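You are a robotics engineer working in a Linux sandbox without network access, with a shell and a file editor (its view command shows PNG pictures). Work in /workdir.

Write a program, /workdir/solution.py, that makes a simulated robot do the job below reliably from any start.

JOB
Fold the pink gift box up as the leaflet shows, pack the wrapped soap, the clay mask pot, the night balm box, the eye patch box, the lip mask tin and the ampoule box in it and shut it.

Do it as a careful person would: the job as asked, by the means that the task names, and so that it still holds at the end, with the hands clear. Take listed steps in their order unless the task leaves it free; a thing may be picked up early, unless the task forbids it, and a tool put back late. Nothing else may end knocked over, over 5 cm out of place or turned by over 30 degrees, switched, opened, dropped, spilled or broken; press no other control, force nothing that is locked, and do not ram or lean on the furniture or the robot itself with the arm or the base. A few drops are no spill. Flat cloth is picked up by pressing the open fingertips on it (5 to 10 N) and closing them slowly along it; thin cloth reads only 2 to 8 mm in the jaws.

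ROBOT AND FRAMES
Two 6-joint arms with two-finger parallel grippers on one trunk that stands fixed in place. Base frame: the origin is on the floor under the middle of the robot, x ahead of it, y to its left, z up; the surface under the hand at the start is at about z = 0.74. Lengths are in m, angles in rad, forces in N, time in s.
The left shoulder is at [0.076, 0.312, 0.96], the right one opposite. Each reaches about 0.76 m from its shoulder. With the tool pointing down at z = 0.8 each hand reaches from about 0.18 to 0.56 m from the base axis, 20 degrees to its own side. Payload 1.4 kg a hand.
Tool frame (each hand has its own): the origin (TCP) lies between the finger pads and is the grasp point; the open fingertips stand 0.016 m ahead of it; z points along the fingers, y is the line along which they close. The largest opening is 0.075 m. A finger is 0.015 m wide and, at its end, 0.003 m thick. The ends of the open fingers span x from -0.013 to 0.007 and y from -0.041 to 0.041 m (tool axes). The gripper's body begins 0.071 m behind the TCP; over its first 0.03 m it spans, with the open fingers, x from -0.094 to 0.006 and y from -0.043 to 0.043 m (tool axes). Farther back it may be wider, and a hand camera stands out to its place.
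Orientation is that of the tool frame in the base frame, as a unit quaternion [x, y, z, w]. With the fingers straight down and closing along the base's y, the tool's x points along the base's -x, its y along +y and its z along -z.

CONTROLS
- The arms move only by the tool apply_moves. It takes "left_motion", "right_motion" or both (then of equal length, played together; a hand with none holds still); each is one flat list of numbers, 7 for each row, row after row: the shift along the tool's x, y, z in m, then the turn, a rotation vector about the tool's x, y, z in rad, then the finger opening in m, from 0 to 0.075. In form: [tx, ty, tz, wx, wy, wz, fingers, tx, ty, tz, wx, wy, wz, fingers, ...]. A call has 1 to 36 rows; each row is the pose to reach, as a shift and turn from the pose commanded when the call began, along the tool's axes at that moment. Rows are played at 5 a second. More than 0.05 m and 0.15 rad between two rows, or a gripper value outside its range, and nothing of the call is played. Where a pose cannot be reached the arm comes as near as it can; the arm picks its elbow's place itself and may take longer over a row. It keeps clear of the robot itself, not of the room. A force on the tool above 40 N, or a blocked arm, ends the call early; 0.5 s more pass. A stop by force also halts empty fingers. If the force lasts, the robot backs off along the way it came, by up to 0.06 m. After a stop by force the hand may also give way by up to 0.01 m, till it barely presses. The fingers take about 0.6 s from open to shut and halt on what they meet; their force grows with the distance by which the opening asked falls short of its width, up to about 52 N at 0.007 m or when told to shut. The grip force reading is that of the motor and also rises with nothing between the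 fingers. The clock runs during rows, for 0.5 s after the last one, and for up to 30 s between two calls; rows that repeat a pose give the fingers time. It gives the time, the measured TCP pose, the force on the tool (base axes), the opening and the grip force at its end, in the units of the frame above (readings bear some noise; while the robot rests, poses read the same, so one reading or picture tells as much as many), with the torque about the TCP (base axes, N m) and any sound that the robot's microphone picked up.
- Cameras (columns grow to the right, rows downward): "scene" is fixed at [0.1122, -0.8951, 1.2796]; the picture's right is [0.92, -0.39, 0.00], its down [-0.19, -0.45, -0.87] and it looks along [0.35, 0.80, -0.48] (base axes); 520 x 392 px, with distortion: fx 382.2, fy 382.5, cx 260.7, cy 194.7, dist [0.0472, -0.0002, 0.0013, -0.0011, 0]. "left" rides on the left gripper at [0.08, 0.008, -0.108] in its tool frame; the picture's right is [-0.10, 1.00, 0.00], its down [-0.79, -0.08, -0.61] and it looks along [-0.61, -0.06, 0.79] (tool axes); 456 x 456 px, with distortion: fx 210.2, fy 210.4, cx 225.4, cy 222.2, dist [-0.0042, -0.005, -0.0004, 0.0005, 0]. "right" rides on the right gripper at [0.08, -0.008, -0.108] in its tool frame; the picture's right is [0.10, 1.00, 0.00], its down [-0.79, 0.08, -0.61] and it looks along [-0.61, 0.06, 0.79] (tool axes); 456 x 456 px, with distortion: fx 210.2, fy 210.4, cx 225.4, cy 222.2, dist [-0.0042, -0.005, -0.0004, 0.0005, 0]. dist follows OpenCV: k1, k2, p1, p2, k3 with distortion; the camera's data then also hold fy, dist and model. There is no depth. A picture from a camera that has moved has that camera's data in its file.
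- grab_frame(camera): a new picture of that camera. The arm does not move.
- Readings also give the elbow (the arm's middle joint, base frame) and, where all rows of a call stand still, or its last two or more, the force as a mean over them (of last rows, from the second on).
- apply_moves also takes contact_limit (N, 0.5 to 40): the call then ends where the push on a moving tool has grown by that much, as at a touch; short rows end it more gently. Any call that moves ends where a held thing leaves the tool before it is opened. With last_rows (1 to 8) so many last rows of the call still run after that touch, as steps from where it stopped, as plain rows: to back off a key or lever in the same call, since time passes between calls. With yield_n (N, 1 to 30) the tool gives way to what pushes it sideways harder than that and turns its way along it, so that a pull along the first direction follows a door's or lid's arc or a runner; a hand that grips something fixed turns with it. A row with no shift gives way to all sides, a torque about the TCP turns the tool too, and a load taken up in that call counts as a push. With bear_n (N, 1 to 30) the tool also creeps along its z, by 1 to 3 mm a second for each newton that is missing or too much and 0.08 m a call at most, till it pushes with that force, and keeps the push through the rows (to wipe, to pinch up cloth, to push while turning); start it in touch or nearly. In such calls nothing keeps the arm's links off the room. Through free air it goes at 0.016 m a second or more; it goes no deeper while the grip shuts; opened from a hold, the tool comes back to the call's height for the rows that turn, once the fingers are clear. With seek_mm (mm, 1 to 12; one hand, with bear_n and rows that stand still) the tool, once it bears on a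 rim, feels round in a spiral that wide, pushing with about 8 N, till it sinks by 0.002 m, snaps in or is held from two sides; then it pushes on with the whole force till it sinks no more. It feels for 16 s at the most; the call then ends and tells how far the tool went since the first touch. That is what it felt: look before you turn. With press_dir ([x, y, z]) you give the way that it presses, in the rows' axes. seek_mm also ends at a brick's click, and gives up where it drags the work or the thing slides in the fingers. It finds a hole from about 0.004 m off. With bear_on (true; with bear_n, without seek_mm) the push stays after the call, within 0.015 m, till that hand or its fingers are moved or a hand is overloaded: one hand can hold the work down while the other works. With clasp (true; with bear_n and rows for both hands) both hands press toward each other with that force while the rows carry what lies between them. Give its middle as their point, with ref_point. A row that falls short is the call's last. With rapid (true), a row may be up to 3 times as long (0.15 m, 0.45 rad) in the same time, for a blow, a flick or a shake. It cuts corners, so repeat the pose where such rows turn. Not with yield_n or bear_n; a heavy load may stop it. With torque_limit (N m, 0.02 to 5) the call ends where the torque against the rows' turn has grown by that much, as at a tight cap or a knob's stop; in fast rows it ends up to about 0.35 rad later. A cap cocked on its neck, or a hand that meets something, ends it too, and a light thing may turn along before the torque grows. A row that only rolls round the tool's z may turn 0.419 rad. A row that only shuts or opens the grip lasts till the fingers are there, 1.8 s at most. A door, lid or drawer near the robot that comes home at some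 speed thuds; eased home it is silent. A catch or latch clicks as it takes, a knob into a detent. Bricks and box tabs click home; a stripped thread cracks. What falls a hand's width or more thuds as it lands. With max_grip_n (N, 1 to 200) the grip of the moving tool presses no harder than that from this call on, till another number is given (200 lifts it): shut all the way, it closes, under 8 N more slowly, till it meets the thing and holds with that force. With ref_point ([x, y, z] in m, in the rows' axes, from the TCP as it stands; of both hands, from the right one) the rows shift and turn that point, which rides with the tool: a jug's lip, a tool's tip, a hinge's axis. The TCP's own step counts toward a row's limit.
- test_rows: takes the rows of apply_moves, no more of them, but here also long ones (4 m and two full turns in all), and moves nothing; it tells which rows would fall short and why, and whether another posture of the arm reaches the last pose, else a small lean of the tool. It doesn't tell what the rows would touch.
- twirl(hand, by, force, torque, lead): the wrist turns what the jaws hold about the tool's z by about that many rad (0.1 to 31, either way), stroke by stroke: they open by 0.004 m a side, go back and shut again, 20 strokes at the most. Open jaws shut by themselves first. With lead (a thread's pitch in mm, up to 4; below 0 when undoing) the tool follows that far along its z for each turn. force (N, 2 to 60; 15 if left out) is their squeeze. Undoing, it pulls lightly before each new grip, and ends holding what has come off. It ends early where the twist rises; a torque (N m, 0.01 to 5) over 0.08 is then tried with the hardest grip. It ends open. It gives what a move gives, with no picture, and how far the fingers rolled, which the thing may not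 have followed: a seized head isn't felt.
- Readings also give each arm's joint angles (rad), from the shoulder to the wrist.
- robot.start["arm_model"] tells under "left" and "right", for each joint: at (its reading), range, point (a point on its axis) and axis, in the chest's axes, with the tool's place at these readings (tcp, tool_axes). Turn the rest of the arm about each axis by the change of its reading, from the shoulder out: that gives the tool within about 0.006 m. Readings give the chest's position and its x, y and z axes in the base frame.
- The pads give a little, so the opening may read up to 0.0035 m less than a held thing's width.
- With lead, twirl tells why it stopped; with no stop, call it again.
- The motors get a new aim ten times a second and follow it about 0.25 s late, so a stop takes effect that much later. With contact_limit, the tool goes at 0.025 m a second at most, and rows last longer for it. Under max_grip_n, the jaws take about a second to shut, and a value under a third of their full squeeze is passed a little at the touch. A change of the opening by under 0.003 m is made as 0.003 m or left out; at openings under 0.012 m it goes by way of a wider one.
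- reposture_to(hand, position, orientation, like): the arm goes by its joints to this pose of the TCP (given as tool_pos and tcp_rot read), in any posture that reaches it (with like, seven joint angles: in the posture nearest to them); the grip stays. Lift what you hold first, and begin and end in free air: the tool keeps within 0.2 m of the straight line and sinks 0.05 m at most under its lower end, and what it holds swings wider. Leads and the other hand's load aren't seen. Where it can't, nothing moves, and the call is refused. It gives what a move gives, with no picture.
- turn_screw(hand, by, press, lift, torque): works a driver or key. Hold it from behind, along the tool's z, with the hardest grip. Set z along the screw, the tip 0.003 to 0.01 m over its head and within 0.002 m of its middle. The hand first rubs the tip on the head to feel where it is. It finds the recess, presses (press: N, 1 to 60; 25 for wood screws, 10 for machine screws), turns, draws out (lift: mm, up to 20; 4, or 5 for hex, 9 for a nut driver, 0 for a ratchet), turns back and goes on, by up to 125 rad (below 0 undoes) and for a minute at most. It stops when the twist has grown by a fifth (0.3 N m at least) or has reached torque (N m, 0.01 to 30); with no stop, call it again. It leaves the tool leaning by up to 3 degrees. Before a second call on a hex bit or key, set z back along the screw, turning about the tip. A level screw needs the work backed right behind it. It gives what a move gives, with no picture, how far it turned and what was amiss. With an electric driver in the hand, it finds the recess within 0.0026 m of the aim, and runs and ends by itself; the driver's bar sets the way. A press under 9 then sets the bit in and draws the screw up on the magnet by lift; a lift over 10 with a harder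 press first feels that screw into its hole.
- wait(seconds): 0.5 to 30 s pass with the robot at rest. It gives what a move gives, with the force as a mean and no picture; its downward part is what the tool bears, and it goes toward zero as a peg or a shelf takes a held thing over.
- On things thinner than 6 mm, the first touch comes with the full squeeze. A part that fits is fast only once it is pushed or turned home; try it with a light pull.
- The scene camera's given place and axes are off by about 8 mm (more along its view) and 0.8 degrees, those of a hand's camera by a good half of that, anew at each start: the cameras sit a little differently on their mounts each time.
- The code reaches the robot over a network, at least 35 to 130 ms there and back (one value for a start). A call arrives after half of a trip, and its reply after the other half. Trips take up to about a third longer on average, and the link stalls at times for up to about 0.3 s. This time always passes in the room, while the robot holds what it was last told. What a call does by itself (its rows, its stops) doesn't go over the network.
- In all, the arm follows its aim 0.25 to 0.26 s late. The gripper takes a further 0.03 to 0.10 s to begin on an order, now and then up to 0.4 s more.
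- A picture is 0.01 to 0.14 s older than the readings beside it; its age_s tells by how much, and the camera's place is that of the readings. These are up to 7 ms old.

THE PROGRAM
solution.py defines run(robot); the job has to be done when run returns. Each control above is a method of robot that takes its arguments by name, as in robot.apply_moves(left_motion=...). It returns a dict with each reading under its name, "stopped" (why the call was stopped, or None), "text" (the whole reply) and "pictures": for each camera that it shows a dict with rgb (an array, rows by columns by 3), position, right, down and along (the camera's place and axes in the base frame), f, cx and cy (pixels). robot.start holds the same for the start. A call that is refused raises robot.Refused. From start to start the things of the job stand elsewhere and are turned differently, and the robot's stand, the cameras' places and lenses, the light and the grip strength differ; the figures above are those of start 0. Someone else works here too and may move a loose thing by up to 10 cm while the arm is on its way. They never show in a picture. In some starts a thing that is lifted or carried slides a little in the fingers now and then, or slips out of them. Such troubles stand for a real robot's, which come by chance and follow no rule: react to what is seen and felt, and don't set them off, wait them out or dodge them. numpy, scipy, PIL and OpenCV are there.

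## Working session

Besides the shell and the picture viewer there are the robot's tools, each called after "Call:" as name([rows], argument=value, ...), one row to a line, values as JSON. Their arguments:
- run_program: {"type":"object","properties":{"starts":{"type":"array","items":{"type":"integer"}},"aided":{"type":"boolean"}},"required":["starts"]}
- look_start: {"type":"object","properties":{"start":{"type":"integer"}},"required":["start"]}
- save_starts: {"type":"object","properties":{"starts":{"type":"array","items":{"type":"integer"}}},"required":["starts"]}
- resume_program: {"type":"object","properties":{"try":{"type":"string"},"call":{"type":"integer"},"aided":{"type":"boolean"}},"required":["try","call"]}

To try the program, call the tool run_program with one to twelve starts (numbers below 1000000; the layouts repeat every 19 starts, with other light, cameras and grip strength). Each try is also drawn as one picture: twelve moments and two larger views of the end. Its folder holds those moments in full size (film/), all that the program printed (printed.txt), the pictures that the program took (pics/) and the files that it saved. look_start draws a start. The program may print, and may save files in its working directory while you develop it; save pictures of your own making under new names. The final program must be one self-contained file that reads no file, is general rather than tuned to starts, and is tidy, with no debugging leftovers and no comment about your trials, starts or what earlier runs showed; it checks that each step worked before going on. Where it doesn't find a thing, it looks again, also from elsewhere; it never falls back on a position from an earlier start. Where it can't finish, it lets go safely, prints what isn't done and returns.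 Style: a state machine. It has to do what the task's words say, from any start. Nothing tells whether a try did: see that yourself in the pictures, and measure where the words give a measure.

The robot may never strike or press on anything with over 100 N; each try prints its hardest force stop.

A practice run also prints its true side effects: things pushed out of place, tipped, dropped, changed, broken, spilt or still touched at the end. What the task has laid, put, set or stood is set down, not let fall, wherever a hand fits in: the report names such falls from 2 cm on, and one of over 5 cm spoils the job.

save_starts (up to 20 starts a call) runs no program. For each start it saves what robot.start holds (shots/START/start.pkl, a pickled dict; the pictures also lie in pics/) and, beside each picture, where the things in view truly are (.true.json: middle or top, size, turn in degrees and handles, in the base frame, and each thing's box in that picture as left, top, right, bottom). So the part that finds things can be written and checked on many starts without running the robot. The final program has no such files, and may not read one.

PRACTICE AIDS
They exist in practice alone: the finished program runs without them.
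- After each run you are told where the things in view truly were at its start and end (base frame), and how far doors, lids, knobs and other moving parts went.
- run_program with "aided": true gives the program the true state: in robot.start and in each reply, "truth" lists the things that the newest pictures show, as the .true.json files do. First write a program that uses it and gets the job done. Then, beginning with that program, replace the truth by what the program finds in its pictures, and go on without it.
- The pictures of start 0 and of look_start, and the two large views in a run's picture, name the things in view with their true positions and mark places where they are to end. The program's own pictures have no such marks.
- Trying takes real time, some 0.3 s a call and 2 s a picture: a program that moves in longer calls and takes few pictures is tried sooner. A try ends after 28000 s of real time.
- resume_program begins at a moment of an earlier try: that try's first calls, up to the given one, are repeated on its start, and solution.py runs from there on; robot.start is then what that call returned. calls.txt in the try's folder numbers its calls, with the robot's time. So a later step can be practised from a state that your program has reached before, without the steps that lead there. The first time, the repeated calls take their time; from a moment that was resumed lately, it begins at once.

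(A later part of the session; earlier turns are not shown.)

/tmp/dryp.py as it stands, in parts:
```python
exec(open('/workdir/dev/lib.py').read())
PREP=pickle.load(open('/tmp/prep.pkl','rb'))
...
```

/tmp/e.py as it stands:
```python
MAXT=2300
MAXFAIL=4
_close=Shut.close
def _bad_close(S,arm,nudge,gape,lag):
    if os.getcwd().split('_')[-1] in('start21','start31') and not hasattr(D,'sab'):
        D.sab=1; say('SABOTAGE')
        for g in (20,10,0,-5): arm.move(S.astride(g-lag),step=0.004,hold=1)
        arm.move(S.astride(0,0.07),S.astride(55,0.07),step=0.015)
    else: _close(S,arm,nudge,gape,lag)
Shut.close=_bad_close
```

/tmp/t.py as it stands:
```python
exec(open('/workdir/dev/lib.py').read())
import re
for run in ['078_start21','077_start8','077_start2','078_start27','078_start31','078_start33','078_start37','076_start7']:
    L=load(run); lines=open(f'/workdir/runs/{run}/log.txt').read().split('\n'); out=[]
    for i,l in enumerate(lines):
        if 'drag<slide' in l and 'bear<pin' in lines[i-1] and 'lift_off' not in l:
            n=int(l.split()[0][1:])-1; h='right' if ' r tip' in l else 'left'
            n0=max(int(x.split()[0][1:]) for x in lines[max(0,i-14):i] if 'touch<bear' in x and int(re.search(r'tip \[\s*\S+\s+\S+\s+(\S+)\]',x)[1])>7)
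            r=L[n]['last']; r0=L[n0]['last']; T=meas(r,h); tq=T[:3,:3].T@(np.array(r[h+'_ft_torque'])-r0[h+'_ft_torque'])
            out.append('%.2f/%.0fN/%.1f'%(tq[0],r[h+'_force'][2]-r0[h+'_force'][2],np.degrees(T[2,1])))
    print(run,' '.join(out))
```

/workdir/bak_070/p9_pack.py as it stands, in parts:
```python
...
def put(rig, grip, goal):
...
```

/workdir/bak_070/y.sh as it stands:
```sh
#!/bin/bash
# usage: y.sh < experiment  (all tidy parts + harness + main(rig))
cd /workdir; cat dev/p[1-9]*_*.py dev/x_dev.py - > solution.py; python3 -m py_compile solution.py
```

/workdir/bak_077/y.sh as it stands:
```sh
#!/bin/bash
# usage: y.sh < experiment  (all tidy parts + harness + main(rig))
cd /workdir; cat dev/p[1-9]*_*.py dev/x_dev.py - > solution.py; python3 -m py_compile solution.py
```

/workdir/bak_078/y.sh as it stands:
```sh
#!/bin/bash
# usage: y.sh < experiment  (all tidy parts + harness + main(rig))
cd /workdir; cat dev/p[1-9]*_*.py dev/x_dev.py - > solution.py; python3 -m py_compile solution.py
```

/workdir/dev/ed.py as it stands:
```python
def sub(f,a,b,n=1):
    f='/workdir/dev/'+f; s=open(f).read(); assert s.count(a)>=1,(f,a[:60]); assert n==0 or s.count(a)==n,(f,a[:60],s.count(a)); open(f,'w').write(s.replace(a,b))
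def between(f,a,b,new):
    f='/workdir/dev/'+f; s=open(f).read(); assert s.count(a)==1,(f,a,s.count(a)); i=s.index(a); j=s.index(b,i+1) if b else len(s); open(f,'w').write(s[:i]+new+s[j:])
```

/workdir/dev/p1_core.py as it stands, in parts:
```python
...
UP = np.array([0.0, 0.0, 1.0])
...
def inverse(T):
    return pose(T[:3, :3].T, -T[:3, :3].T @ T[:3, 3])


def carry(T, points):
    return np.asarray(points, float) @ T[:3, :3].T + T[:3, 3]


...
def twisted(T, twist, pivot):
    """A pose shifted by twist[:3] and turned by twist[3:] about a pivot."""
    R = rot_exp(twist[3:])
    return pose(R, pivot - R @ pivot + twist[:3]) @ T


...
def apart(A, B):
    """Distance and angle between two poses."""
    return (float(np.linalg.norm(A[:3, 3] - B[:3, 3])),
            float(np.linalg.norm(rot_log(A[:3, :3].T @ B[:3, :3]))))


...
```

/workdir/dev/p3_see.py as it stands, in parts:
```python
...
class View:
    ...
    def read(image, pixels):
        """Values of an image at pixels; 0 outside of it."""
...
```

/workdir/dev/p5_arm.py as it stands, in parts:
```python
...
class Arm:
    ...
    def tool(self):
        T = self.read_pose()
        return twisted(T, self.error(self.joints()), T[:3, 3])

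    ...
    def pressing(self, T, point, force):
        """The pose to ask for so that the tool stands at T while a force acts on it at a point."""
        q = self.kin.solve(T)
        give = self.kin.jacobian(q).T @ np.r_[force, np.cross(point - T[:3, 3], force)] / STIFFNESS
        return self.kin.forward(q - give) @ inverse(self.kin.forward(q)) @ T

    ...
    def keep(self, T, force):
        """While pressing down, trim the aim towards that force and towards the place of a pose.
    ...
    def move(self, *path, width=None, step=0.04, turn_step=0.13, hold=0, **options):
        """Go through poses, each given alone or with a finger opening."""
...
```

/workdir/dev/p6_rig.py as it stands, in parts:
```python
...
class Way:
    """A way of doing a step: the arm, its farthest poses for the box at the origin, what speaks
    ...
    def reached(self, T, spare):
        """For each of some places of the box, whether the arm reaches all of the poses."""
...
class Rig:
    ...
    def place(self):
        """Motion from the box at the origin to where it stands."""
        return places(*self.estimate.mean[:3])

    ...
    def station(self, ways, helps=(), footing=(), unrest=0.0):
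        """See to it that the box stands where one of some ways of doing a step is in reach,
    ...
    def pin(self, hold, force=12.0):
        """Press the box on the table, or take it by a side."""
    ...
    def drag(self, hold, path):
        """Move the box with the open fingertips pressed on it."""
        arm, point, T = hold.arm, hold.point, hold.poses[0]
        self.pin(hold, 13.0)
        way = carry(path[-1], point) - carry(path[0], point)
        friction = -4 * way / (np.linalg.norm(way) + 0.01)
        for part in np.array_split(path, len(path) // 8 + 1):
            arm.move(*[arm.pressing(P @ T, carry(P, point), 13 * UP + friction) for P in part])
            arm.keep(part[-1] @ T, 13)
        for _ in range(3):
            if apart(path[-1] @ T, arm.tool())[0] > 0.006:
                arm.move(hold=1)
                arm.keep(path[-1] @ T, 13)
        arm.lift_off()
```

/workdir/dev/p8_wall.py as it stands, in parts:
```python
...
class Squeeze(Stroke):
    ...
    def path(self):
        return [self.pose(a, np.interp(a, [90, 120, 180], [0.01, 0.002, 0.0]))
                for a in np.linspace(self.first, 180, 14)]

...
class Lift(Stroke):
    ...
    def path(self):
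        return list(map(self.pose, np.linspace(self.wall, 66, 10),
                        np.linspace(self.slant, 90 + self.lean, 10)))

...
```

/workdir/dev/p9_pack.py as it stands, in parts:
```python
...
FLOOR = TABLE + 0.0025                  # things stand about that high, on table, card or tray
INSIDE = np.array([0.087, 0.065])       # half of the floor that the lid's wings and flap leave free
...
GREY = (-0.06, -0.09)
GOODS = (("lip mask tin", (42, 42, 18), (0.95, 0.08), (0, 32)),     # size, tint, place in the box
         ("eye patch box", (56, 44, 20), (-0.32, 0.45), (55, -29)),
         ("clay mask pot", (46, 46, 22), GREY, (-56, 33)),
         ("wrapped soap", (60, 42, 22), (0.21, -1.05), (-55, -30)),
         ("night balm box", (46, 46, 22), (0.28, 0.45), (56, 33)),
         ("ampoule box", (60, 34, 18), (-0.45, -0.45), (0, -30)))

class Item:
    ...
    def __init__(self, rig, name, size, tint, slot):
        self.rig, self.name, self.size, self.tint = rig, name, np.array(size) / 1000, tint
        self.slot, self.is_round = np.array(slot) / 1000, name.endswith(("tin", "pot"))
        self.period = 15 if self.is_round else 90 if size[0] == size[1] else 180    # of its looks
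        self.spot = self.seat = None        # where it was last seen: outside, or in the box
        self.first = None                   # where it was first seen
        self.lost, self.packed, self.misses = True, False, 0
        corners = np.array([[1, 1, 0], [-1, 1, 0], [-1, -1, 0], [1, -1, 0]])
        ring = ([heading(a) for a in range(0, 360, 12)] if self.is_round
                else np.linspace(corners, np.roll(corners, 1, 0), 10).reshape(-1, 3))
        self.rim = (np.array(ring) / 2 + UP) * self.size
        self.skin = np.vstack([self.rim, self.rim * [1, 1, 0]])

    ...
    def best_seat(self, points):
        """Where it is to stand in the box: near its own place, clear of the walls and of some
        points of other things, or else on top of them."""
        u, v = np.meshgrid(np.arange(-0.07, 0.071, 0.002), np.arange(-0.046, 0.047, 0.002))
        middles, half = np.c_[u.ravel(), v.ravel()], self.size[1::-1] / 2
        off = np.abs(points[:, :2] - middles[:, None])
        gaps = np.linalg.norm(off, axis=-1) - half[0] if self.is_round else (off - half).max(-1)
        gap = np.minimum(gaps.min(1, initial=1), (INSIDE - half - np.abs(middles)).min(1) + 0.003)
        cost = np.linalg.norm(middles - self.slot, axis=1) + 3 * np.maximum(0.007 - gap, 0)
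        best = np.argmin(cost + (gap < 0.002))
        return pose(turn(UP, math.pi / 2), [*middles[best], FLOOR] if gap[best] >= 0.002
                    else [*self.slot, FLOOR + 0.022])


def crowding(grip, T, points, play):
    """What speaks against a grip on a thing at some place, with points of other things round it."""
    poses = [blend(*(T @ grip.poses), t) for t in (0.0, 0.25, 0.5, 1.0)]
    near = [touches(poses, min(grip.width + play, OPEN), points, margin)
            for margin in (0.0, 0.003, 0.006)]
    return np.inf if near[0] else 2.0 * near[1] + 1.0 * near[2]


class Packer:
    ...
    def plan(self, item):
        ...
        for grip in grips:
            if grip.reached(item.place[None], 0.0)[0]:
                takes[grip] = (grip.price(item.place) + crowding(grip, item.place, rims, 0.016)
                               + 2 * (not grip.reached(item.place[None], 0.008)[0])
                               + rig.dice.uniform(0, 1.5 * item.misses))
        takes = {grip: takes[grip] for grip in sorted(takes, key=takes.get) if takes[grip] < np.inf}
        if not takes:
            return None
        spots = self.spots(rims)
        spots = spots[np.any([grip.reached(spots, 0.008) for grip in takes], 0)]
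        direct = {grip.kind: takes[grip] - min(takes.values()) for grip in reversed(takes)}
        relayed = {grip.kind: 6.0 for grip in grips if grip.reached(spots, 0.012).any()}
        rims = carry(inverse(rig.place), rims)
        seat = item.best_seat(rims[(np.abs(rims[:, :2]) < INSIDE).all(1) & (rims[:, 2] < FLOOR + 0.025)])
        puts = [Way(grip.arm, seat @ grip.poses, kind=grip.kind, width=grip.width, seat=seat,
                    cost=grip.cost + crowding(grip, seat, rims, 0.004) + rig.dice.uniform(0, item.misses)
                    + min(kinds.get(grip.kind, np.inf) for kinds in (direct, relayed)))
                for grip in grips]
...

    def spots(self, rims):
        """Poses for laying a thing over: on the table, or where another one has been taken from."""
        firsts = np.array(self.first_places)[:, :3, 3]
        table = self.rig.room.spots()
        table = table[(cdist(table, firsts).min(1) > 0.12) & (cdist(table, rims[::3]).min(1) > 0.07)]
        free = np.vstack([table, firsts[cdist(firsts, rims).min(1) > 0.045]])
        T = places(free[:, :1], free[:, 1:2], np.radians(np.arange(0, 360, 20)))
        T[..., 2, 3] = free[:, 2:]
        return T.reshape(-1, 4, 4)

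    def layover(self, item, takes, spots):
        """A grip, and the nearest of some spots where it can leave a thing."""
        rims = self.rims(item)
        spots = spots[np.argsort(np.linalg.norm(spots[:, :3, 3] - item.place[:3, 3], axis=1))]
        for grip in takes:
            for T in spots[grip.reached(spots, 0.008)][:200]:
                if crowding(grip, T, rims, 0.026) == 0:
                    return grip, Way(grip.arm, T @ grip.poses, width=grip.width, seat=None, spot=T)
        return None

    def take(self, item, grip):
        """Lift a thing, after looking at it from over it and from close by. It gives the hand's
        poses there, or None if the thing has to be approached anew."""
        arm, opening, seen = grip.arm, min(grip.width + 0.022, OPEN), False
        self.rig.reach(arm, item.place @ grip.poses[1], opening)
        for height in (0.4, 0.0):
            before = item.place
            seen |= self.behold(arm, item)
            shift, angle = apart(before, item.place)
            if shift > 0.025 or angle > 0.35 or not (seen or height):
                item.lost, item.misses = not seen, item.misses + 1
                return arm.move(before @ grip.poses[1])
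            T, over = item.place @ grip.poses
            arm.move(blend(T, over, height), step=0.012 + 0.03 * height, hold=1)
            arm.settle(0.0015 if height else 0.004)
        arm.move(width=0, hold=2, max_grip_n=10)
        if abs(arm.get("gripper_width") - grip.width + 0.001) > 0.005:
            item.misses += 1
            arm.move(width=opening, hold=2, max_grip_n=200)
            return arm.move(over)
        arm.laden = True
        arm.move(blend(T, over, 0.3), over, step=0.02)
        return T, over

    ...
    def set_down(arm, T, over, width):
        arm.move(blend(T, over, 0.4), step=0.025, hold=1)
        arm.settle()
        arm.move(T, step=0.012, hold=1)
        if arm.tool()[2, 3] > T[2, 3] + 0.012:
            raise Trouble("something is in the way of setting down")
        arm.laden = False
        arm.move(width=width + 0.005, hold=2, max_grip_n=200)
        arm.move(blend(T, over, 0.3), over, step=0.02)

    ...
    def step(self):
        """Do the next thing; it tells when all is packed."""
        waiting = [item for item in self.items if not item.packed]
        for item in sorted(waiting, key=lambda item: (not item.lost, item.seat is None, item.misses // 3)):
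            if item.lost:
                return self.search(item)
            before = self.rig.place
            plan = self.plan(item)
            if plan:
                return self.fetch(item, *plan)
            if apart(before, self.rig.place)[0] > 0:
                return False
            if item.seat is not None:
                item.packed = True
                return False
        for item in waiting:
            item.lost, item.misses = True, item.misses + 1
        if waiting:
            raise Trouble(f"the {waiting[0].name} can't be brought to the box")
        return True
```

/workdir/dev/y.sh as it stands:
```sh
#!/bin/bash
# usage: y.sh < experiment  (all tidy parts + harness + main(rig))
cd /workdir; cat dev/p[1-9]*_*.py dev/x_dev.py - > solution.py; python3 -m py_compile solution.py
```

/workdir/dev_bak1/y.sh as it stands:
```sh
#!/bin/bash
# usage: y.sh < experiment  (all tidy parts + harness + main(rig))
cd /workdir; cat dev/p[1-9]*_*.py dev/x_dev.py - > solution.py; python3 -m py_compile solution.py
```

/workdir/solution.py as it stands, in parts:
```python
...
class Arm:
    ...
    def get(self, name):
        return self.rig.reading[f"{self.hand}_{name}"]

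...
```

```bash
cd /workdir; cat > /tmp/ed1.py <<'E'
exec(open('/workdir/dev/ed.py').read())
f='p9_pack.py'
import os
os.chdir('/workdir/dev')
sub(f,'''        arm.laden = False
        arm.move(width=width + 0.005, hold=2, max_grip_n=200)
''','''        arm.laden, held = False, arm.get("gripper_width")
        for play in (0.006, 0.012):
            arm.move(width=max(width - 0.001, held) + play, hold=2, max_grip_n=200)
            if arm.get("gripper_width") > held + 0.004:
                break
''')
sub(f,'(0.95, 0.08), (0, 32)),','(0.95, 0.08), (0, 31)),')
sub(f,'(55, -29)),','(55, -31)),')
sub(f,'GREY, (-56, 33)),','GREY, (-56, 32)),')
sub(f,'(-55, -30)),','(-55, -32)),')
sub(f,'(56, 33)),','(56, 31)),')
sub(f,'(0, -30)))','(0, -32)))')
sub(f,'''        u, v = np.meshgrid(np.arange(-0.07, 0.071, 0.002), np.arange(-0.046, 0.047, 0.002))
        middles, half = np.c_[u.ravel(), v.ravel()], self.size[1::-1] / 2
''','''        half = self.size[1::-1] / 2
        u, v = np.meshgrid(np.arange(-0.07, 0.071, 0.002), np.arange(-0.046, FRONT - half[1], 0.002))
        middles = np.c_[u.ravel(), v.ravel()]
''')
sub(f,'''WOODS = ''','''FRONT = 0.056                           # things are aimed no nearer to where the flap comes down
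WOODS = ''')
sub(f,'''        self.lost, self.packed, self.misses = True, False, 0
''','''        self.lost, self.packed, self.misses = True, False, 0
        self.relayed = set()                # the kinds of grip that it has been laid over for
''')
between(f,'''        spots = self.spots(rims)
''','''    def spots(self''','''        least, spots = min(takes.values()), self.spots(rims)
        leaves = np.array([grip.reached(spots, 0.008) for grip in takes])
        spots, leaves = spots[leaves.any(0)], leaves[:, leaves.any(0)]
        direct = {grip.kind: takes[grip] - least for grip in reversed(takes)}
        costs = {}
        for grip in grips:
            firsts = itertools.compress(takes.values(), leaves[:, grip.reached(spots, 0.012)].any(1))
            costs[grip.kind] = min(costs.get(grip.kind, np.inf), 6 + next(firsts, np.inf) - least)
        rims = carry(inverse(rig.place), rims)
        seat = item.best_seat(rims[(np.abs(rims[:, :2]) < INSIDE).all(1) & (rims[:, 2] < FLOOR + 0.025)])
        puts = [Way(grip.arm, seat @ grip.poses, kind=grip.kind, width=grip.width, seat=seat,
                    cost=grip.cost + crowding(grip, seat, rims, 0.004) + rig.dice.uniform(0, item.misses)
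                    + (costs | direct)[grip.kind]) for grip in grips]
        before = rig.place
        while True:
            team = rig.station([put for put in puts if put.cost < np.inf
                                and (put.kind in direct or put.kind not in item.relayed)])
            if not team or apart(before, rig.place)[0] > 0:
                return None
            kind = team[0].kind
            if kind in direct:
                return next(grip for grip in takes if grip.kind == kind), team[0]
            item.relayed.add(kind)
            if relay := self.layover(item, takes, spots, [grip for grip in grips if grip.kind == kind]):
                return relay

''')
between(f,'''    def layover(self''','''    def take(self''','''    def layover(self, item, takes, spots, laters):
        """A grip, and the nearest of some spots where it can leave a thing for one of some others."""
        rims = self.rims(item)
        spots = spots[np.argsort(np.linalg.norm(spots[:, :3, 3] - item.place[:3, 3], axis=1))]
        able = np.array([later.reached(spots, 0.012) for later in laters]).T
        for grip in takes:
            for k in np.flatnonzero(grip.reached(spots, 0.008) & able.any(1))[:200]:
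                T = spots[k]
                if crowding(grip, T, rims, 0.026) == 0 and any(
                        crowding(later, T, rims, 0.02) < 2 for later in itertools.compress(laters, able[k])):
                    return grip, Way(grip.arm, T @ grip.poses, width=grip.width, seat=None, spot=T)
        return None

''')
sub(f,'''            item.lost, item.misses = True, item.misses + 1
        if waiting''','''            item.lost, item.misses, item.relayed = True, item.misses + 1, set()
        if waiting''')
f='p6_rig.py'
sub(f,'''        self.pin(hold, 13.0)
''','''        self.pin(hold, 13.0)
        for _ in range(3):              # tip the hand till both fingers bear, so that the box turns along
            lean = np.dot(arm.get("ft_torque"), arm.tool()[:3, 0])
            if abs(lean) < 0.3:
                break
            T = twisted(T, np.r_[0, 0, 0, 0.03 * np.sign(lean) * T[:3, 0]], point)
            arm.move(arm.pressing(path[0] @ T, carry(path[0], point), 13 * UP), hold=1)
            arm.keep(None, 13)
''')
E
python3 /tmp/ed1.py; cat dev/ed.py; grep -n "def twisted" -A8 dev/p1_core.py; python3 /tmp/dryp.py "range(0,19)"
```

```text
def sub(f,a,b,n=1):
    f='/workdir/dev/'+f; s=open(f).read(); assert s.count(a)>=1,(f,a[:60]); assert n==0 or s.count(a)==n,(f,a[:60],s.count(a)); open(f,'w').write(s.replace(a,b))
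def between(f,a,b,new):
    f='/workdir/dev/'+f; s=open(f).read(); assert s.count(a)==1,(f,a,s.count(a)); i=s.index(a); j=s.index(b,i+1) if b else len(s); open(f,'w').write(s[:i]+new+s[j:])
70:def twisted(T, twist, pivot):
71-    """A pose shifted by twist[:3] and turned by twist[3:] about a pivot."""
72-    R = rot_exp(twist[3:])
73-    return pose(R, pivot - R @ pivot + twist[:3]) @ T
74-
75-
76-def blend(A, B, t):
77-    R = A[:3, :3] @ rot_exp(t * rot_log(A[:3, :3].T @ B[:3, :3]))
78-    return pose(R, A[:3, 3] + t * (B[:3, 3] - A[:3, 3]))
0 42,-21,4 lipr20(2) eyel0@30,14 eyer0(0) clal0@46,-4 clar0(1) wral0@30,14 wrar0(0) nigl30@50,-4 nigr0(1) ampl20@48,-4 ampr0(0) 14s
1 41,-15,0 lipl20(2) eyel0@36,10 eyer0(0) clal20(2) >38,-10,-13 wral10(1) nigl30(7) ampl30(5) 8s
2 38,-12,-28 lipl0(0) eyel0@30,14 eyer0(0) clal0(1) wral10(1) nigl30@44,2 nigr10(2) ampl20(3) 7s
3 39,-29,19 lipr0(0) eyer20(2) clar0(1) wral0@38,2 wrar0(0) nigl20@38,2 nigr0(1) ampl10@38,2 ampr0(0) 12s
4 37,-28,-15 lipr0(0) eyel0@44,4 eyer0(0) clar20(4) wral0@44,4 wrar0(0) nigl30@50,-10 nigr0(1) ampl30@44,4 ampr0(0) 12s
5 44,-20,-4 lipl0@32,14 lipr0(0) eyel0@32,12 eyer0(0) >38,-15,-4 clal10(2) wral20(3) >35,-11,-4 nigl20(2) ampl20(2) 12s
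6 36,-22,1 lipr0(0) eyel0@38,9 eyer0(0) clal20(3) wral0@38,9 wrar0(0) nigl30@48,-4 nigr0(1) ampl0@38,9 ampr0(0) 12s
7 45,-31,5 lipr0(0) eyel0@30,14 eyer0(0) clal0@44,5 clar0(1) wral0@30,14 wrar0(0) nigl30@52,-8 nigr0(1) ampl20@46,-8 ampr0(0) 15s
8 49,-12,-22 lipl0@40,8 lipr0(0) eyel0@40,6 eyer10(2) clal20(4) wral30@40,8 wrar0(0) nigl40@50,4 nigr20(2) ampl40@42,6 ampr0(0) 11s
9 40,-28,-6 lipr0(0) eyel0@43,5 eyer0(0) clar20(4) wral0@43,5 wrar0(0) nigl30@48,-8 nigr0(1) ampl30@43,5 ampr0(0) 14s
10 44,-23,-14 lipr20(2) eyel0@36,10 eyer0(0) >41,-18,-14 clal20(2) wral0@36,10 wrar0(0) nigl37@50,-6 nigr10(2) ampl30@36,10 ampr0(0) 14s
11 41,-21,13 lipr0(0) eyel0@30,14 eyer0(0) clal0@42,-6 clar0(1) wral0@30,14 wrar0(0) nigl30@44,-6 nigr0(1) ampl20@44,-6 ampr0(0) 16s
12 40,-15,-7 lipl20(2) eyel0@32,12 eyer0(0) clal10(2) >37,-11,-7 wral10(1) nigl20(2) ampl20(3) 9s
13 45,-23,-14 lipr20(2) eyel0@34,-2 eyer0(0) clal0@42,-6 clar0(1) wral0@38,-4 wrar0(0) nigl30@50,-6 nigr0(1) ampl20@46,-6 ampr0(0) 13s
14 40,-10,1 lipl0(0) eyel0@34,12 eyer0(0) clal0(1) wral20(3) nigl20(2) ampl20@40,8 ampr0(0) 8s
15 50,-22,-5 lipl0@44,2 lipr0(0) eyel0@40,8 eyer0(0) clal30@50,-4 clar0(1) wral30@46,0 wrar0(0) nigl43@50,-4 nigr0(1) ampl43@50,-4 ampr0(0) 17s
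16 39,-26,-21 lipr0(0) eyel0@30,10 eyer0(0) clar20(2) wral0@30,12 wrar0(0) nigl30@43,2 nigr10(2) ampl20@43,2 ampr0(0) 15s
17 42,-18,0 >39,-9,0 lipl0(0) eyel0@32,12 eyer0(0) clal0(1) wral10(1) nigl30(6) ampl20(3) 11s
18 32,-25,4 lipr0(0) eyer20(4) clar0(3) >35,-16,4 wral20(3) nigl20(2) ampl20@38,5 ampr0(0) 12s
```

```bash
cd /workdir; sed -i "s/out.append('%.2f\/%.0fN\/%.1f'%(tq\[0\],/out.append('%.2f(%.2f)\/%.0fN\/%.1f'%(tq[0],T[:3,0]@r0[h+'_ft_torque'],/" /tmp/t.py; python3 /tmp/t.py; (python3 /tmp/dry.py "range(0,19,2)" > /tmp/d1.txt & python3 /tmp/dry.py "range(1,19,2)" > /tmp/d2.txt; wait); cat /tmp/d1.txt /tmp/d2.txt | cut -c1-210
```

```text
078_start21 0.49(-0.02)/15N/-0.8 0.48(-0.05)/14N/-3.0 0.58(-0.05)/15N/-3.5 0.59(-0.06)/17N/-3.5 0.61(-0.07)/14N/-3.5 -0.77(-0.02)/14N/-3.6 -0.76(-0.06)/16N/-3.6 0.65(0.09)/14N/3.8
077_start8 0.72(0.02)/17N/1.9 -0.68(0.07)/17N/1.9 0.35(0.02)/16N/1.9 0.81(0.05)/18N/2.1 0.49(0.07)/13N/2.2 -0.75(-0.04)/15N/-2.1
077_start2 -0.36(0.05)/17N/-0.9 0.51(-0.06)/15N/-3.5
078_start27 0.80(0.01)/17N/2.1 -0.62(0.08)/17N/1.9 0.76(0.07)/17N/2.2
078_start31 0.27(-0.02)/15N/0.1
078_start33 0.53(0.04)/12N/4.2
078_start37 -0.25(-0.03)/13N/1.9 0.21(0.04)/10N/-5.3
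076_start7 0.52(0.03)/14N/-0.6 0.07(0.08)/16N/-2.8 0.58(0.04)/17N/-1.6
0 42,-21,4 Cl0 Scr1/43 >39,-21,4 Cl0 Scr3/30 | For4/47 For4/25 For1/42 Sqr0/35 For1/37 Sqr0/33 | Cl7 Scl1/35 >39,-12,-10 Lil4/35 >41,-12,-1 Tul3/32 | Cl0 >35,-25,27 Pi3 Cl1 >35,-21,13 Cl0 >29,-21,4 Pi0 Cl0 Cl1 
2 38,-12,-28 >44,-17,-1 Cl0 Scr1/43 >38,-17,-1 Cl1 Scr3/38 | For4/37 >32,-8,-1 Fol1/39 >41,-8,13 For1/43 Sqr0/32 >38,-8,-1 For1/38 Sqr0/42 | >38,-12,-1 Cl7 Scl1/35 Lil6/42 >41,-12,-1 Tul3/31 | Cl0 >32,-17,27 Pi
4 37,-28,-15 >43,-28,-15 Cl0 Scr2/35 >40,-28,-15 Cl1 Scr3/44 | >43,-32,13 For3/30 For3/31 For2/66 Sqr1/60 >40,-28,13 For2/59 Sqr0/48 | Cl7 >37,-23,13 Scl1/35 >34,-19,13 Lil5/42 >43,-19,-1 Tul5/33 | Cl3 >34,-23,
6 36,-22,1 >39,-40,15 Cl0 Scr4/48 Cl0 >33,-36,1 Scr1/32 | >42,-31,15 For3/30 >39,-31,15 For3/31 For2/66 Sqr1/54 >36,-27,15 For2/36 Sqr0/53 | Cl7 Scl1/40 >33,-13,1 Lil5/42 >39,-10,-17 Tul4/36 | >42,-10,-4 Cl0 >3
8 49,-12,-22 >52,-21,-9 Cl3 Scr2/39 >40,-30,5 Cl0 Scr3/30 | For3/30 For3/16 For2/48 Sqr1/44 For2/52 Sqr1/78 | Cl7 >40,-21,19 Scl1/35 >40,-12,33 Lil5/30 >42,-12,23 Tul3/29 | Cl4 >39,-21,37 Pi6 Cl2 >39,-21,10 Cl0
10 44,-23,-14 >47,-36,27 Cl1 Scr2/48 >44,-32,27 Cl0 Scr3/26 | For4/53 For3/33 For2/65 Sqr1/43 >35,-27,13 For2/37 Sqr2/51 | >38,-27,13 Cl7 Scl2/39 >35,-18,13 Lil5/42 >44,-18,-1 Tul5/33 | >35,-23,41 Cl1 Pi3 Cl1 >
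12 40,-15,-7 >43,-20,-7 Cl0 Scr1/27 >37,-20,-7 Cl0 Scr2/37 | For4/21 >31,-11,7 Fol1/42 >37,-15,21 For1/42 Sqr0/40 For2/32 Sqr0/53 | Cl7 Scl1/35 Lil5/36 >43,-15,7 Tul4/33 | Cl3 Pi8 Cl1 >40,-15,7 Cl0 >43,-11,-34 
14 40,-10,1 >43,-19,1 Cl0 Scr1/43 >37,-23,1 Cl0 Scr3/30 | >43,-23,15 For3/30 For3/29 For1/47 Sqr0/40 >40,-23,1 For1/41 Sqr0/35 | Cl7 Scl3/36 >34,-19,15 Lil5/41 >40,-10,-13 Tul4/36 | >46,-10,-13 Cl0 Pi5 Cl0 Cl1 
16 39,-26,-21 >42,-31,-21 Cl0 Scr2/32 >39,-31,-21 Cl0 Scr3/40 | >42,-26,6 For3/29 For4/43 For2/48 Sqr1/48 For2/39 Sqr0/76 | Cl7 >36,-22,-8 Scl2/33 >36,-19,11 Lil5/39 >42,-19,-3 Tul5/32 | Cl1 >33,-23,25 Pi3 Cl0 
18 32,-25,4 >41,-25,4 Cl0 Scr2/40 Cl1 >38,-21,-10 Scr2/41 | For4/19 >41,-25,4 For4/40 For2/47 Sqr0/40 For1/41 Sqr0/32 | Cl7 Scl3/36 >35,-16,17 Lil5/41 >41,-16,-10 Tul4/25 | >44,-16,-10 Cl0 >32,-16,31 Pi3 Cl0 >3
1 41,-15,0 >47,-15,0 Cl3 Scr1/43 >38,-19,14 Cl0 Scr4/33 | >44,-19,14 For3/30 >44,-24,28 For3/33 For1/65 Sqr0/63 >41,-24,0 For1/46 Sqr0/36 | Cl7 Scl3/36 >38,-15,-13 Lil5/38 >42,-15,5 Tul3/35 | Cl1 Pi5 Cl1 Cl3 >4
3 39,-29,19 Cl0 Scr2/37 Cl0 Scr3/31 | >42,-24,6 For3/25 >39,-29,6 For3/25 For2/48 Sqr1/42 For2/52 Sqr0/80 | Cl7 >39,-24,19 Scl1/40 >36,-20,-8 Lil7/42 >42,-20,-22 Tul7/36 | >45,-15,-8 Cl0 Pi8 Cl0 Cl0 >30,-29,6 P
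5 44,-20,-4 Cl0 Scr1/43 >38,-24,-4 Cl0 Scr3/33 | For4/19 For4/33 >38,-24,5 For1/47 Sqr0/40 For1/31 Sqr0/31 | Cl7 Scl2/33 >38,-11,-9 Lil4/33 >41,-11,-9 Tul3/24 | >44,-11,-9 Cl0 >50,-6,-22 >50,-4,-28 Pi0 Cl0 Cl0 
7 45,-31,5 >42,-31,5 Cl0 Scr1/41 >39,-31,5 Cl0 Scr3/28 | For3/30 For3/25 For2/48 Sqr1/42 For2/52 Sqr1/79 | Cl7 >36,-22,18 Scl1/35 >33,-18,32 Lil6/43 >42,-18,5 Tul4/35 | Cl3 >33,-22,32 Pi3 Cl1 >33,-18,18 Cl0 >31
9 40,-28,-6 Cl0 Scr3/35 Cl1 Scr3/36 | >40,-28,8 For3/30 For3/25 For2/49 Sqr0/40 For2/52 Sqr0/80 | Cl7 >34,-23,8 Scl1/35 >34,-17,17 Lil5/42 >40,-17,-11 Tul4/26 | >46,-13,-11 Cl0 Pi8 Cl0 Cl3 >49,-17,-52 Pi0 Cl0 >
11 41,-21,13 >44,-21,-1 Cl0 Scr1/43 >38,-21,-1 Cl0 Scr3/32 | For4/47 For4/25 For1/44 Sqr0/35 For1/33 Sqr0/37 | Cl7 Scl2/33 >35,-17,-1 Lil6/42 >44,-17,-1 Tul4/32 | Cl3 Pi5 Cl1 Cl3 >47,-17,-42 Pi0 Cl0 >47,-17,-28
13 45,-23,-14 Cl0 Scr2/58 >39,-23,-14 Cl1 Scr2/42 | >42,-23,13 For3/30 For3/28 For1/47 Sqr0/40 For2/55 Sqr0/34 | Cl7 Scl3/36 >33,-19,13 Lil5/42 >42,-14,-1 Tul4/32 | Cl0 Pi5 Cl0 Cl0 >42,-10,-28 Pi0 Cl0 Cl1 Pi3 |
15 50,-22,-5 >50,-40,-32 Cl3 >47,-31,-18 Scr3/39 >41,-31,9 Cl0 Scr4/43 | For3/30 For3/19 For2/48 Sqr1/37 For2/53 Sqr1/81 | Cl7 >41,-22,23 Scl1/40 >41,-13,23 Lil5/31 >41,-12,23 Tul2/30 | Cl4 Pi8 Cl2 >41,-12,-5 C
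17 42,-18,0 Cl0 Scr1/43 >39,-18,0 Cl1 Scr3/35 | For4/43 >33,-12,9 Fol1/42 >36,-12,23 For1/37 Sqr0/38 For2/32 Sqr0/45 | >36,-17,9 Cl7 Scl1/35 Lil6/42 >42,-17,-5 Tul4/30 | Cl0 >33,-21,37 Pi3 Cl1 >33,-17,23 Cl0 Pi
```

```bash
cd /workdir; grep -c -E "TROUBLE|NO|Error" /tmp/d1.txt /tmp/d2.txt; printf 'MAXT=2600\nMAXFAIL=4\n' > /tmp/e.py; dev/y.sh < /tmp/e.py; mkdir -p bak_079; cp dev/*.py bak_079/
```

```text
/tmp/d1.txt:0
/tmp/d2.txt:0
```

Call:
run_program(starts=[38,39,40,43,44,45,46,47,48,49,51,53], aided=true)

```text
start 38: the program ran to its end; ended at 1339 s after 865 calls; force stops 0; side effects: none; picture: runs/079_start38/film.png
truly, at the start (base frame, m): pink gift box middle [0.423, -0.202, 0.741], turned -176.0 degrees; wrapped soap middle [0.517, 0.177, 0.755], turned -103.0 degrees; pink gift box inside top [0.423, -0.203, 0.742], turned -176.0 degrees; clay mask pot middle [0.505, 0.088, 0.755], turned -86.0 degrees; night balm box middle [0.585, 0.077, 0.755], turned -104.0 degrees; eye patch box middle [0.438, 0.188, 0.754], turned -94.0 degrees; lip mask tin middle [0.426, 0.099, 0.753], turned -107.0 degrees; ampoule box middle [0.597, 0.166, 0.753], turned -95.0 degrees; pink gift box right front ear middle [0.294, -0.11, 0.741], turned to -0.0 degrees (shut 90.0, open 0.0); pink gift box right side middle [0.301, -0.211, 0.741], turned to 0.0 degrees (shut 90.0, open 0.0); pink gift box wall top middle [0.414, -0.073, 0.741], turned to -0.0 degrees (shut 90.0, open 0.0); pink gift box inner wall middle [0.411, -0.045, 0.741], turned to -0.0 degrees (shut 90.0, open 0.0); pink gift box front wall middle [0.416, -0.101, 0.741], turned to -0.0 degrees (shut 90.0, open 0.0); pink gift box right back ear middle [0.309, -0.31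, 0.741], turned to 0.0 degrees (shut 90.0, open 0.0); pink gift box left front ear middle [0.537, -0.092, 0.741], turned to -0.0 degrees (shut 90.0, open 0.0); pink gift box back wall middle [0.43, -0.302, 0.741], turned to -0.0 degrees (shut 90.0, open 0.0)
truly, at the end (base frame, m): pink gift box middle [0.368, -0.028, 0.741], turned 178.0 degrees; pink gift box back wall middle [0.366, -0.104, 0.767], turned to 87.9 degrees (shut 90.0, open 0.0); pink gift box wall top middle [0.37, 0.045, 0.793], turned to 87.8 degrees (shut 90.0, open 0.0); pink gift box front wall middle [0.37, 0.047, 0.767], turned to 89.5 degrees (shut 90.0, open 0.0); pink gift box lid middle [0.368, -0.033, 0.791], turned to 93.5 degrees (shut 90.0, open 0.0); pink gift box right lid wing middle [0.277, -0.028, 0.771], turned to 93.5 degrees (shut 90.0, open 0.0); pink gift box inner wall middle [0.37, 0.042, 0.768], turned to 91.4 degrees (shut 90.0, open 0.0); pink gift box lid flap middle [0.37, 0.038, 0.767], turned to 86.4 degrees (shut 90.0, open 0.0); pink gift box right side middle [0.272, -0.025, 0.767], turned to 90.2 degrees (shut 90.0, open 0.0); goods tray middle [0.512, 0.135, 0.747], turned -98.0 degrees; pink gift box left side middle [0.465, -0.031, 0.767], turned to 89.5 degrees (shut 90.0, open 0.0)
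truly, parts that move: pink gift box right front ear turns from 90 (shut) to 0 (open) degrees: -0 at the start, -36.6 to 143.6 on the way, 89.6 at the end; pink gift box right side turns from 90 (shut) to 0 (open) degrees: 0 at the start, 0 to 156.1 on the way, 90.2 at the end; pink gift box wall top turns from 90 (shut) to 0 (open) degrees: -0 at the start, -2 to 89.7 on the way, 87.8 at the end; pink gift box inner wall turns from 90 (shut) to 0 (open) degrees: -0 at the start, -0 to 156.5 on the way, 91.4 at the end; pink gift box front wall turns from 90 (shut) to 0 (open) degrees: -0 at the start, -1.4 to 91.5 on the way, 89.5 at the end; pink gift box right back ear turns from 90 (shut) to 0 (open) degrees: 0 at the start, -37 to 172 on the way, 91.2 at the end; pink gift box left front ear turns from 90 (shut) to 0 (open) degrees: -0 at the start, -30.7 to 143.4 on the way, 89.6 at the end; pink gift box back wall turns from 90 (shut) to 0 (open) degrees: -0 at the start, -1.3 to 90.5 on the way, 87.9 at the end

start 39: the program ran to its end; ended at 1564 s after 972 calls; force stops 1, the hardest at 48 N; side effects: none; picture: runs/079_start39/film.png
truly, at the start (base frame, m): pink gift box middle [0.417, -0.141, 0.741], turned -180.0 degrees; wrapped soap middle [0.556, 0.212, 0.755], turned -93.0 degrees; pink gift box inside top [0.417, -0.143, 0.742], turned -180.0 degrees; clay mask pot middle [0.559, 0.123, 0.755], turned -76.0 degrees; night balm box middle [0.639, 0.125, 0.755], turned -94.0 degrees; eye patch box middle [0.476, 0.209, 0.754], turned -84.0 degrees; lip mask tin middle [0.479, 0.12, 0.753], turned -97.0 degrees; ampoule box middle [0.636, 0.215, 0.753], turned -85.0 degrees; pink gift box right front ear middle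 [0.294, -0.041, 0.741], turned to -0.0 degrees (shut 90.0, open 0.0); pink gift box right side middle [0.295, -0.142, 0.741], turned to -0.0 degrees (shut 90.0, open 0.0); pink gift box front wall middle [0.416, -0.041, 0.741], turned to -0.0 degrees (shut 90.0, open 0.0); pink gift box wall top middle [0.416, -0.012, 0.741], turned to -0.0 degrees (shut 90.0, open 0.0); pink gift box inner wall middle [0.416, 0.016, 0.741], turned to -0.0 degrees (shut 90.0, open 0.0); pink gift box right back ear middle [0.296, -0.242, 0.741], turned to 0.0 degrees (shut 90.0, open 0.0); pink gift box back wall middle [0.418, -0.242, 0.741], turned to -0.0 degrees (shut 90.0, open 0.0); goods tray middle [0.558, 0.167, 0.747], turned -88.0 degrees
truly, at the end (base frame, m): pink gift box middle [0.379, -0.022, 0.741], turned 173.0 degrees; clay mask pot middle [0.325, 0.016, 0.753], turned 5.0 degrees; night balm box middle [0.438, 0.015, 0.753], turned 173.0 degrees; lip mask tin middle [0.38, 0.009, 0.751], turned -104.0 degrees; pink gift box back wall middle [0.37, -0.098, 0.767], turned to 87.3 degrees (shut 90.0, open 0.0); pink gift box wall top middle [0.388, 0.049, 0.793], turned to 86.9 degrees (shut 90.0, open 0.0); pink gift box lid middle [0.379, -0.029, 0.801], turned to 86.3 degrees (shut 90.0, open 0.0); pink gift box lid flap middle [0.388, 0.043, 0.787], turned to 91.8 degrees (shut 90.0, open 0.0); pink gift box front wall middle [0.389, 0.052, 0.767], turned to 89.5 degrees (shut 90.0, open 0.0); pink gift box right lid wing middle [0.289, -0.012, 0.781], turned to 94.6 degrees (shut 90.0, open 0.0); pink gift box right side middle [0.285, -0.01, 0.767], turned to 91.4 degrees (shut 90.0, open 0.0); goods tray middle [0.558, 0.167, 0.747], turned -88.0 degrees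; pink gift box left side middle [0.475, -0.035, 0.767], turned to 89.1 degrees (shut 90.0, open 0.0)
truly, parts that move: pink gift box right front ear turns from 90 (shut) to 0 (open) degrees: -0 at the start, -48.3 to 144 on the way, 89.6 at the end; pink gift box right side turns from 90 (shut) to 0 (open) degrees: -0 at the start, -0 to 159.1 on the way, 91.4 at the end; pink gift box front wall turns from 90 (shut) to 0 (open) degrees: -0 at the start, -1.2 to 90.5 on the way, 89.5 at the end; pink gift box wall top turns from 90 (shut) to 0 (open) degrees: -0 at the start, -1.6 to 89.3 on the way, 86.9 at the end; pink gift box inner wall turns from 90 (shut) to 0 (open) degrees: -0 at the start, -0 to 156.4 on the way, 91.9 at the end; pink gift box right back ear turns from 90 (shut) to 0 (open) degrees: 0 at the start, -48.7 to 172 on the way, 90.3 at the end; pink gift box back wall turns from 90 (shut) to 0 (open) degrees: -0 at the start, -1.1 to 90.5 on the way, 87.3 at the end; pink gift box left side turns from 90 (shut) to 0 (open) degrees: 0 at the start, 0 to 151.5 on the way, 89.1 at the end

start 40: the program ran to its end; ended at 1426 s after 894 calls; force stops 0; side effects: none; picture: runs/079_start40/film.png
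truly, at the start (base frame, m): pink gift box middle [0.385, -0.135, 0.741], turned 151.0 degrees; wrapped soap middle [0.51, 0.266, 0.755], turned -89.0 degrees; pink gift box inside top [0.384, -0.136, 0.742], turned 151.0 degrees; clay mask pot middle [0.519, 0.176, 0.755], turned -72.0 degrees; night balm box middle [0.598, 0.184, 0.755], turned -90.0 degrees; eye patch box middle [0.43, 0.258, 0.754], turned -80.0 degrees; lip mask tin middle [0.439, 0.169, 0.753], turned -93.0 degrees; ampoule box middle [0.59, 0.274, 0.753], turned -81.0 degrees; pink gift box right side middle [0.278, -0.076, 0.741], turned to 0.0 degrees (shut 90.0, open 0.0); pink gift box right front ear middle [0.327, 0.013, 0.741], turned to -0.0 degrees (shut 90.0, open 0.0); pink gift box right back ear middle [0.23, -0.164, 0.741], turned to 0.0 degrees (shut 90.0, open 0.0); pink gift box front wall middle [0.433, -0.046, 0.741], turned to -0.0 degrees (shut 90.0, open 0.0); pink gift box wall top middle [0.447, -0.021, 0.741], turned to -0.0 degrees (shut 90.0, open 0.0); pink gift box inner wall middle [0.46, 0.003, 0.741], turned to -0.0 degrees (shut 90.0, open 0.0); pink gift box back wall middle [0.336, -0.223, 0.741], turned to -0.0 degrees (shut 90.0, open 0.0); goods tray middle [0.514, 0.221, 0.747], turned -84.0 degrees
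truly, at the end (base frame, m): pink gift box middle [0.349, -0.069, 0.741], turned -164.0 degrees; pink gift box back wall middle [0.37, -0.141, 0.767], turned to 88.0 degrees (shut 90.0, open 0.0); pink gift box right lid wing middle [0.262, -0.096, 0.77], turned to 92.5 degrees (shut 90.0, open 0.0); pink gift box right side middle [0.257, -0.094, 0.767], turned to 91.5 degrees (shut 90.0, open 0.0); pink gift box lid middle [0.351, -0.074, 0.79], turned to 94.1 degrees (shut 90.0, open 0.0); goods tray middle [0.514, 0.221, 0.747], turned -84.0 degrees; pink gift box wall top middle [0.33, 0.001, 0.793], turned to 88.5 degrees (shut 90.0, open 0.0); pink gift box front wall middle [0.329, 0.004, 0.767], turned to 89.5 degrees (shut 90.0, open 0.0); pink gift box left side middle [0.441, -0.043, 0.767], turned to 91.1 degrees (shut 90.0, open 0.0); pink gift box lid flap middle [0.331, -0.005, 0.766], turned to 85.8 degrees (shut 90.0, open 0.0); pink gift box inner wall middle [0.331, -0.001, 0.768], turned to 90.7 degrees (shut 90.0, open 0.0)
truly, parts that move: pink gift box right side turns from 90 (shut) to 0 (open) degrees: 0 at the start, 0 to 159.1 on the way, 91.5 at the end; pink gift box right front ear turns from 90 (shut) to 0 (open) degrees: -0 at the start, -48.3 to 145.9 on the way, 89.6 at the end; pink gift box right back ear turns from 90 (shut) to 0 (open) degrees: 0 at the start, -48.8 to 172 on the way, 92.5 at the end; pink gift box front wall turns from 90 (shut) to 0 (open) degrees: -0 at the start, -1.2 to 91.1 on the way, 89.5 at the end; pink gift box wall top turns from 90 (shut) to 0 (open) degrees: -0 at the start, -2 to 90.3 on the way, 88.5 at the end; pink gift box inner wall turns from 90 (shut) to 0 (open) degrees: -0 at the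 start, -0.1 to 156.4 on the way, 90.7 at the end; pink gift box back wall turns from 90 (shut) to 0 (open) degrees: -0 at the start, -1.6 to 90.5 on the way, 88 at the end; pink gift box left side turns from 90 (shut) to 0 (open) degrees: -0 at the start, -0 to 158.4 on the way, 91.1 at the end

start 43: the program ran to its end; ended at 1276 s after 813 calls; force stops 0; side effects: none; picture: runs/079_start43/film.png
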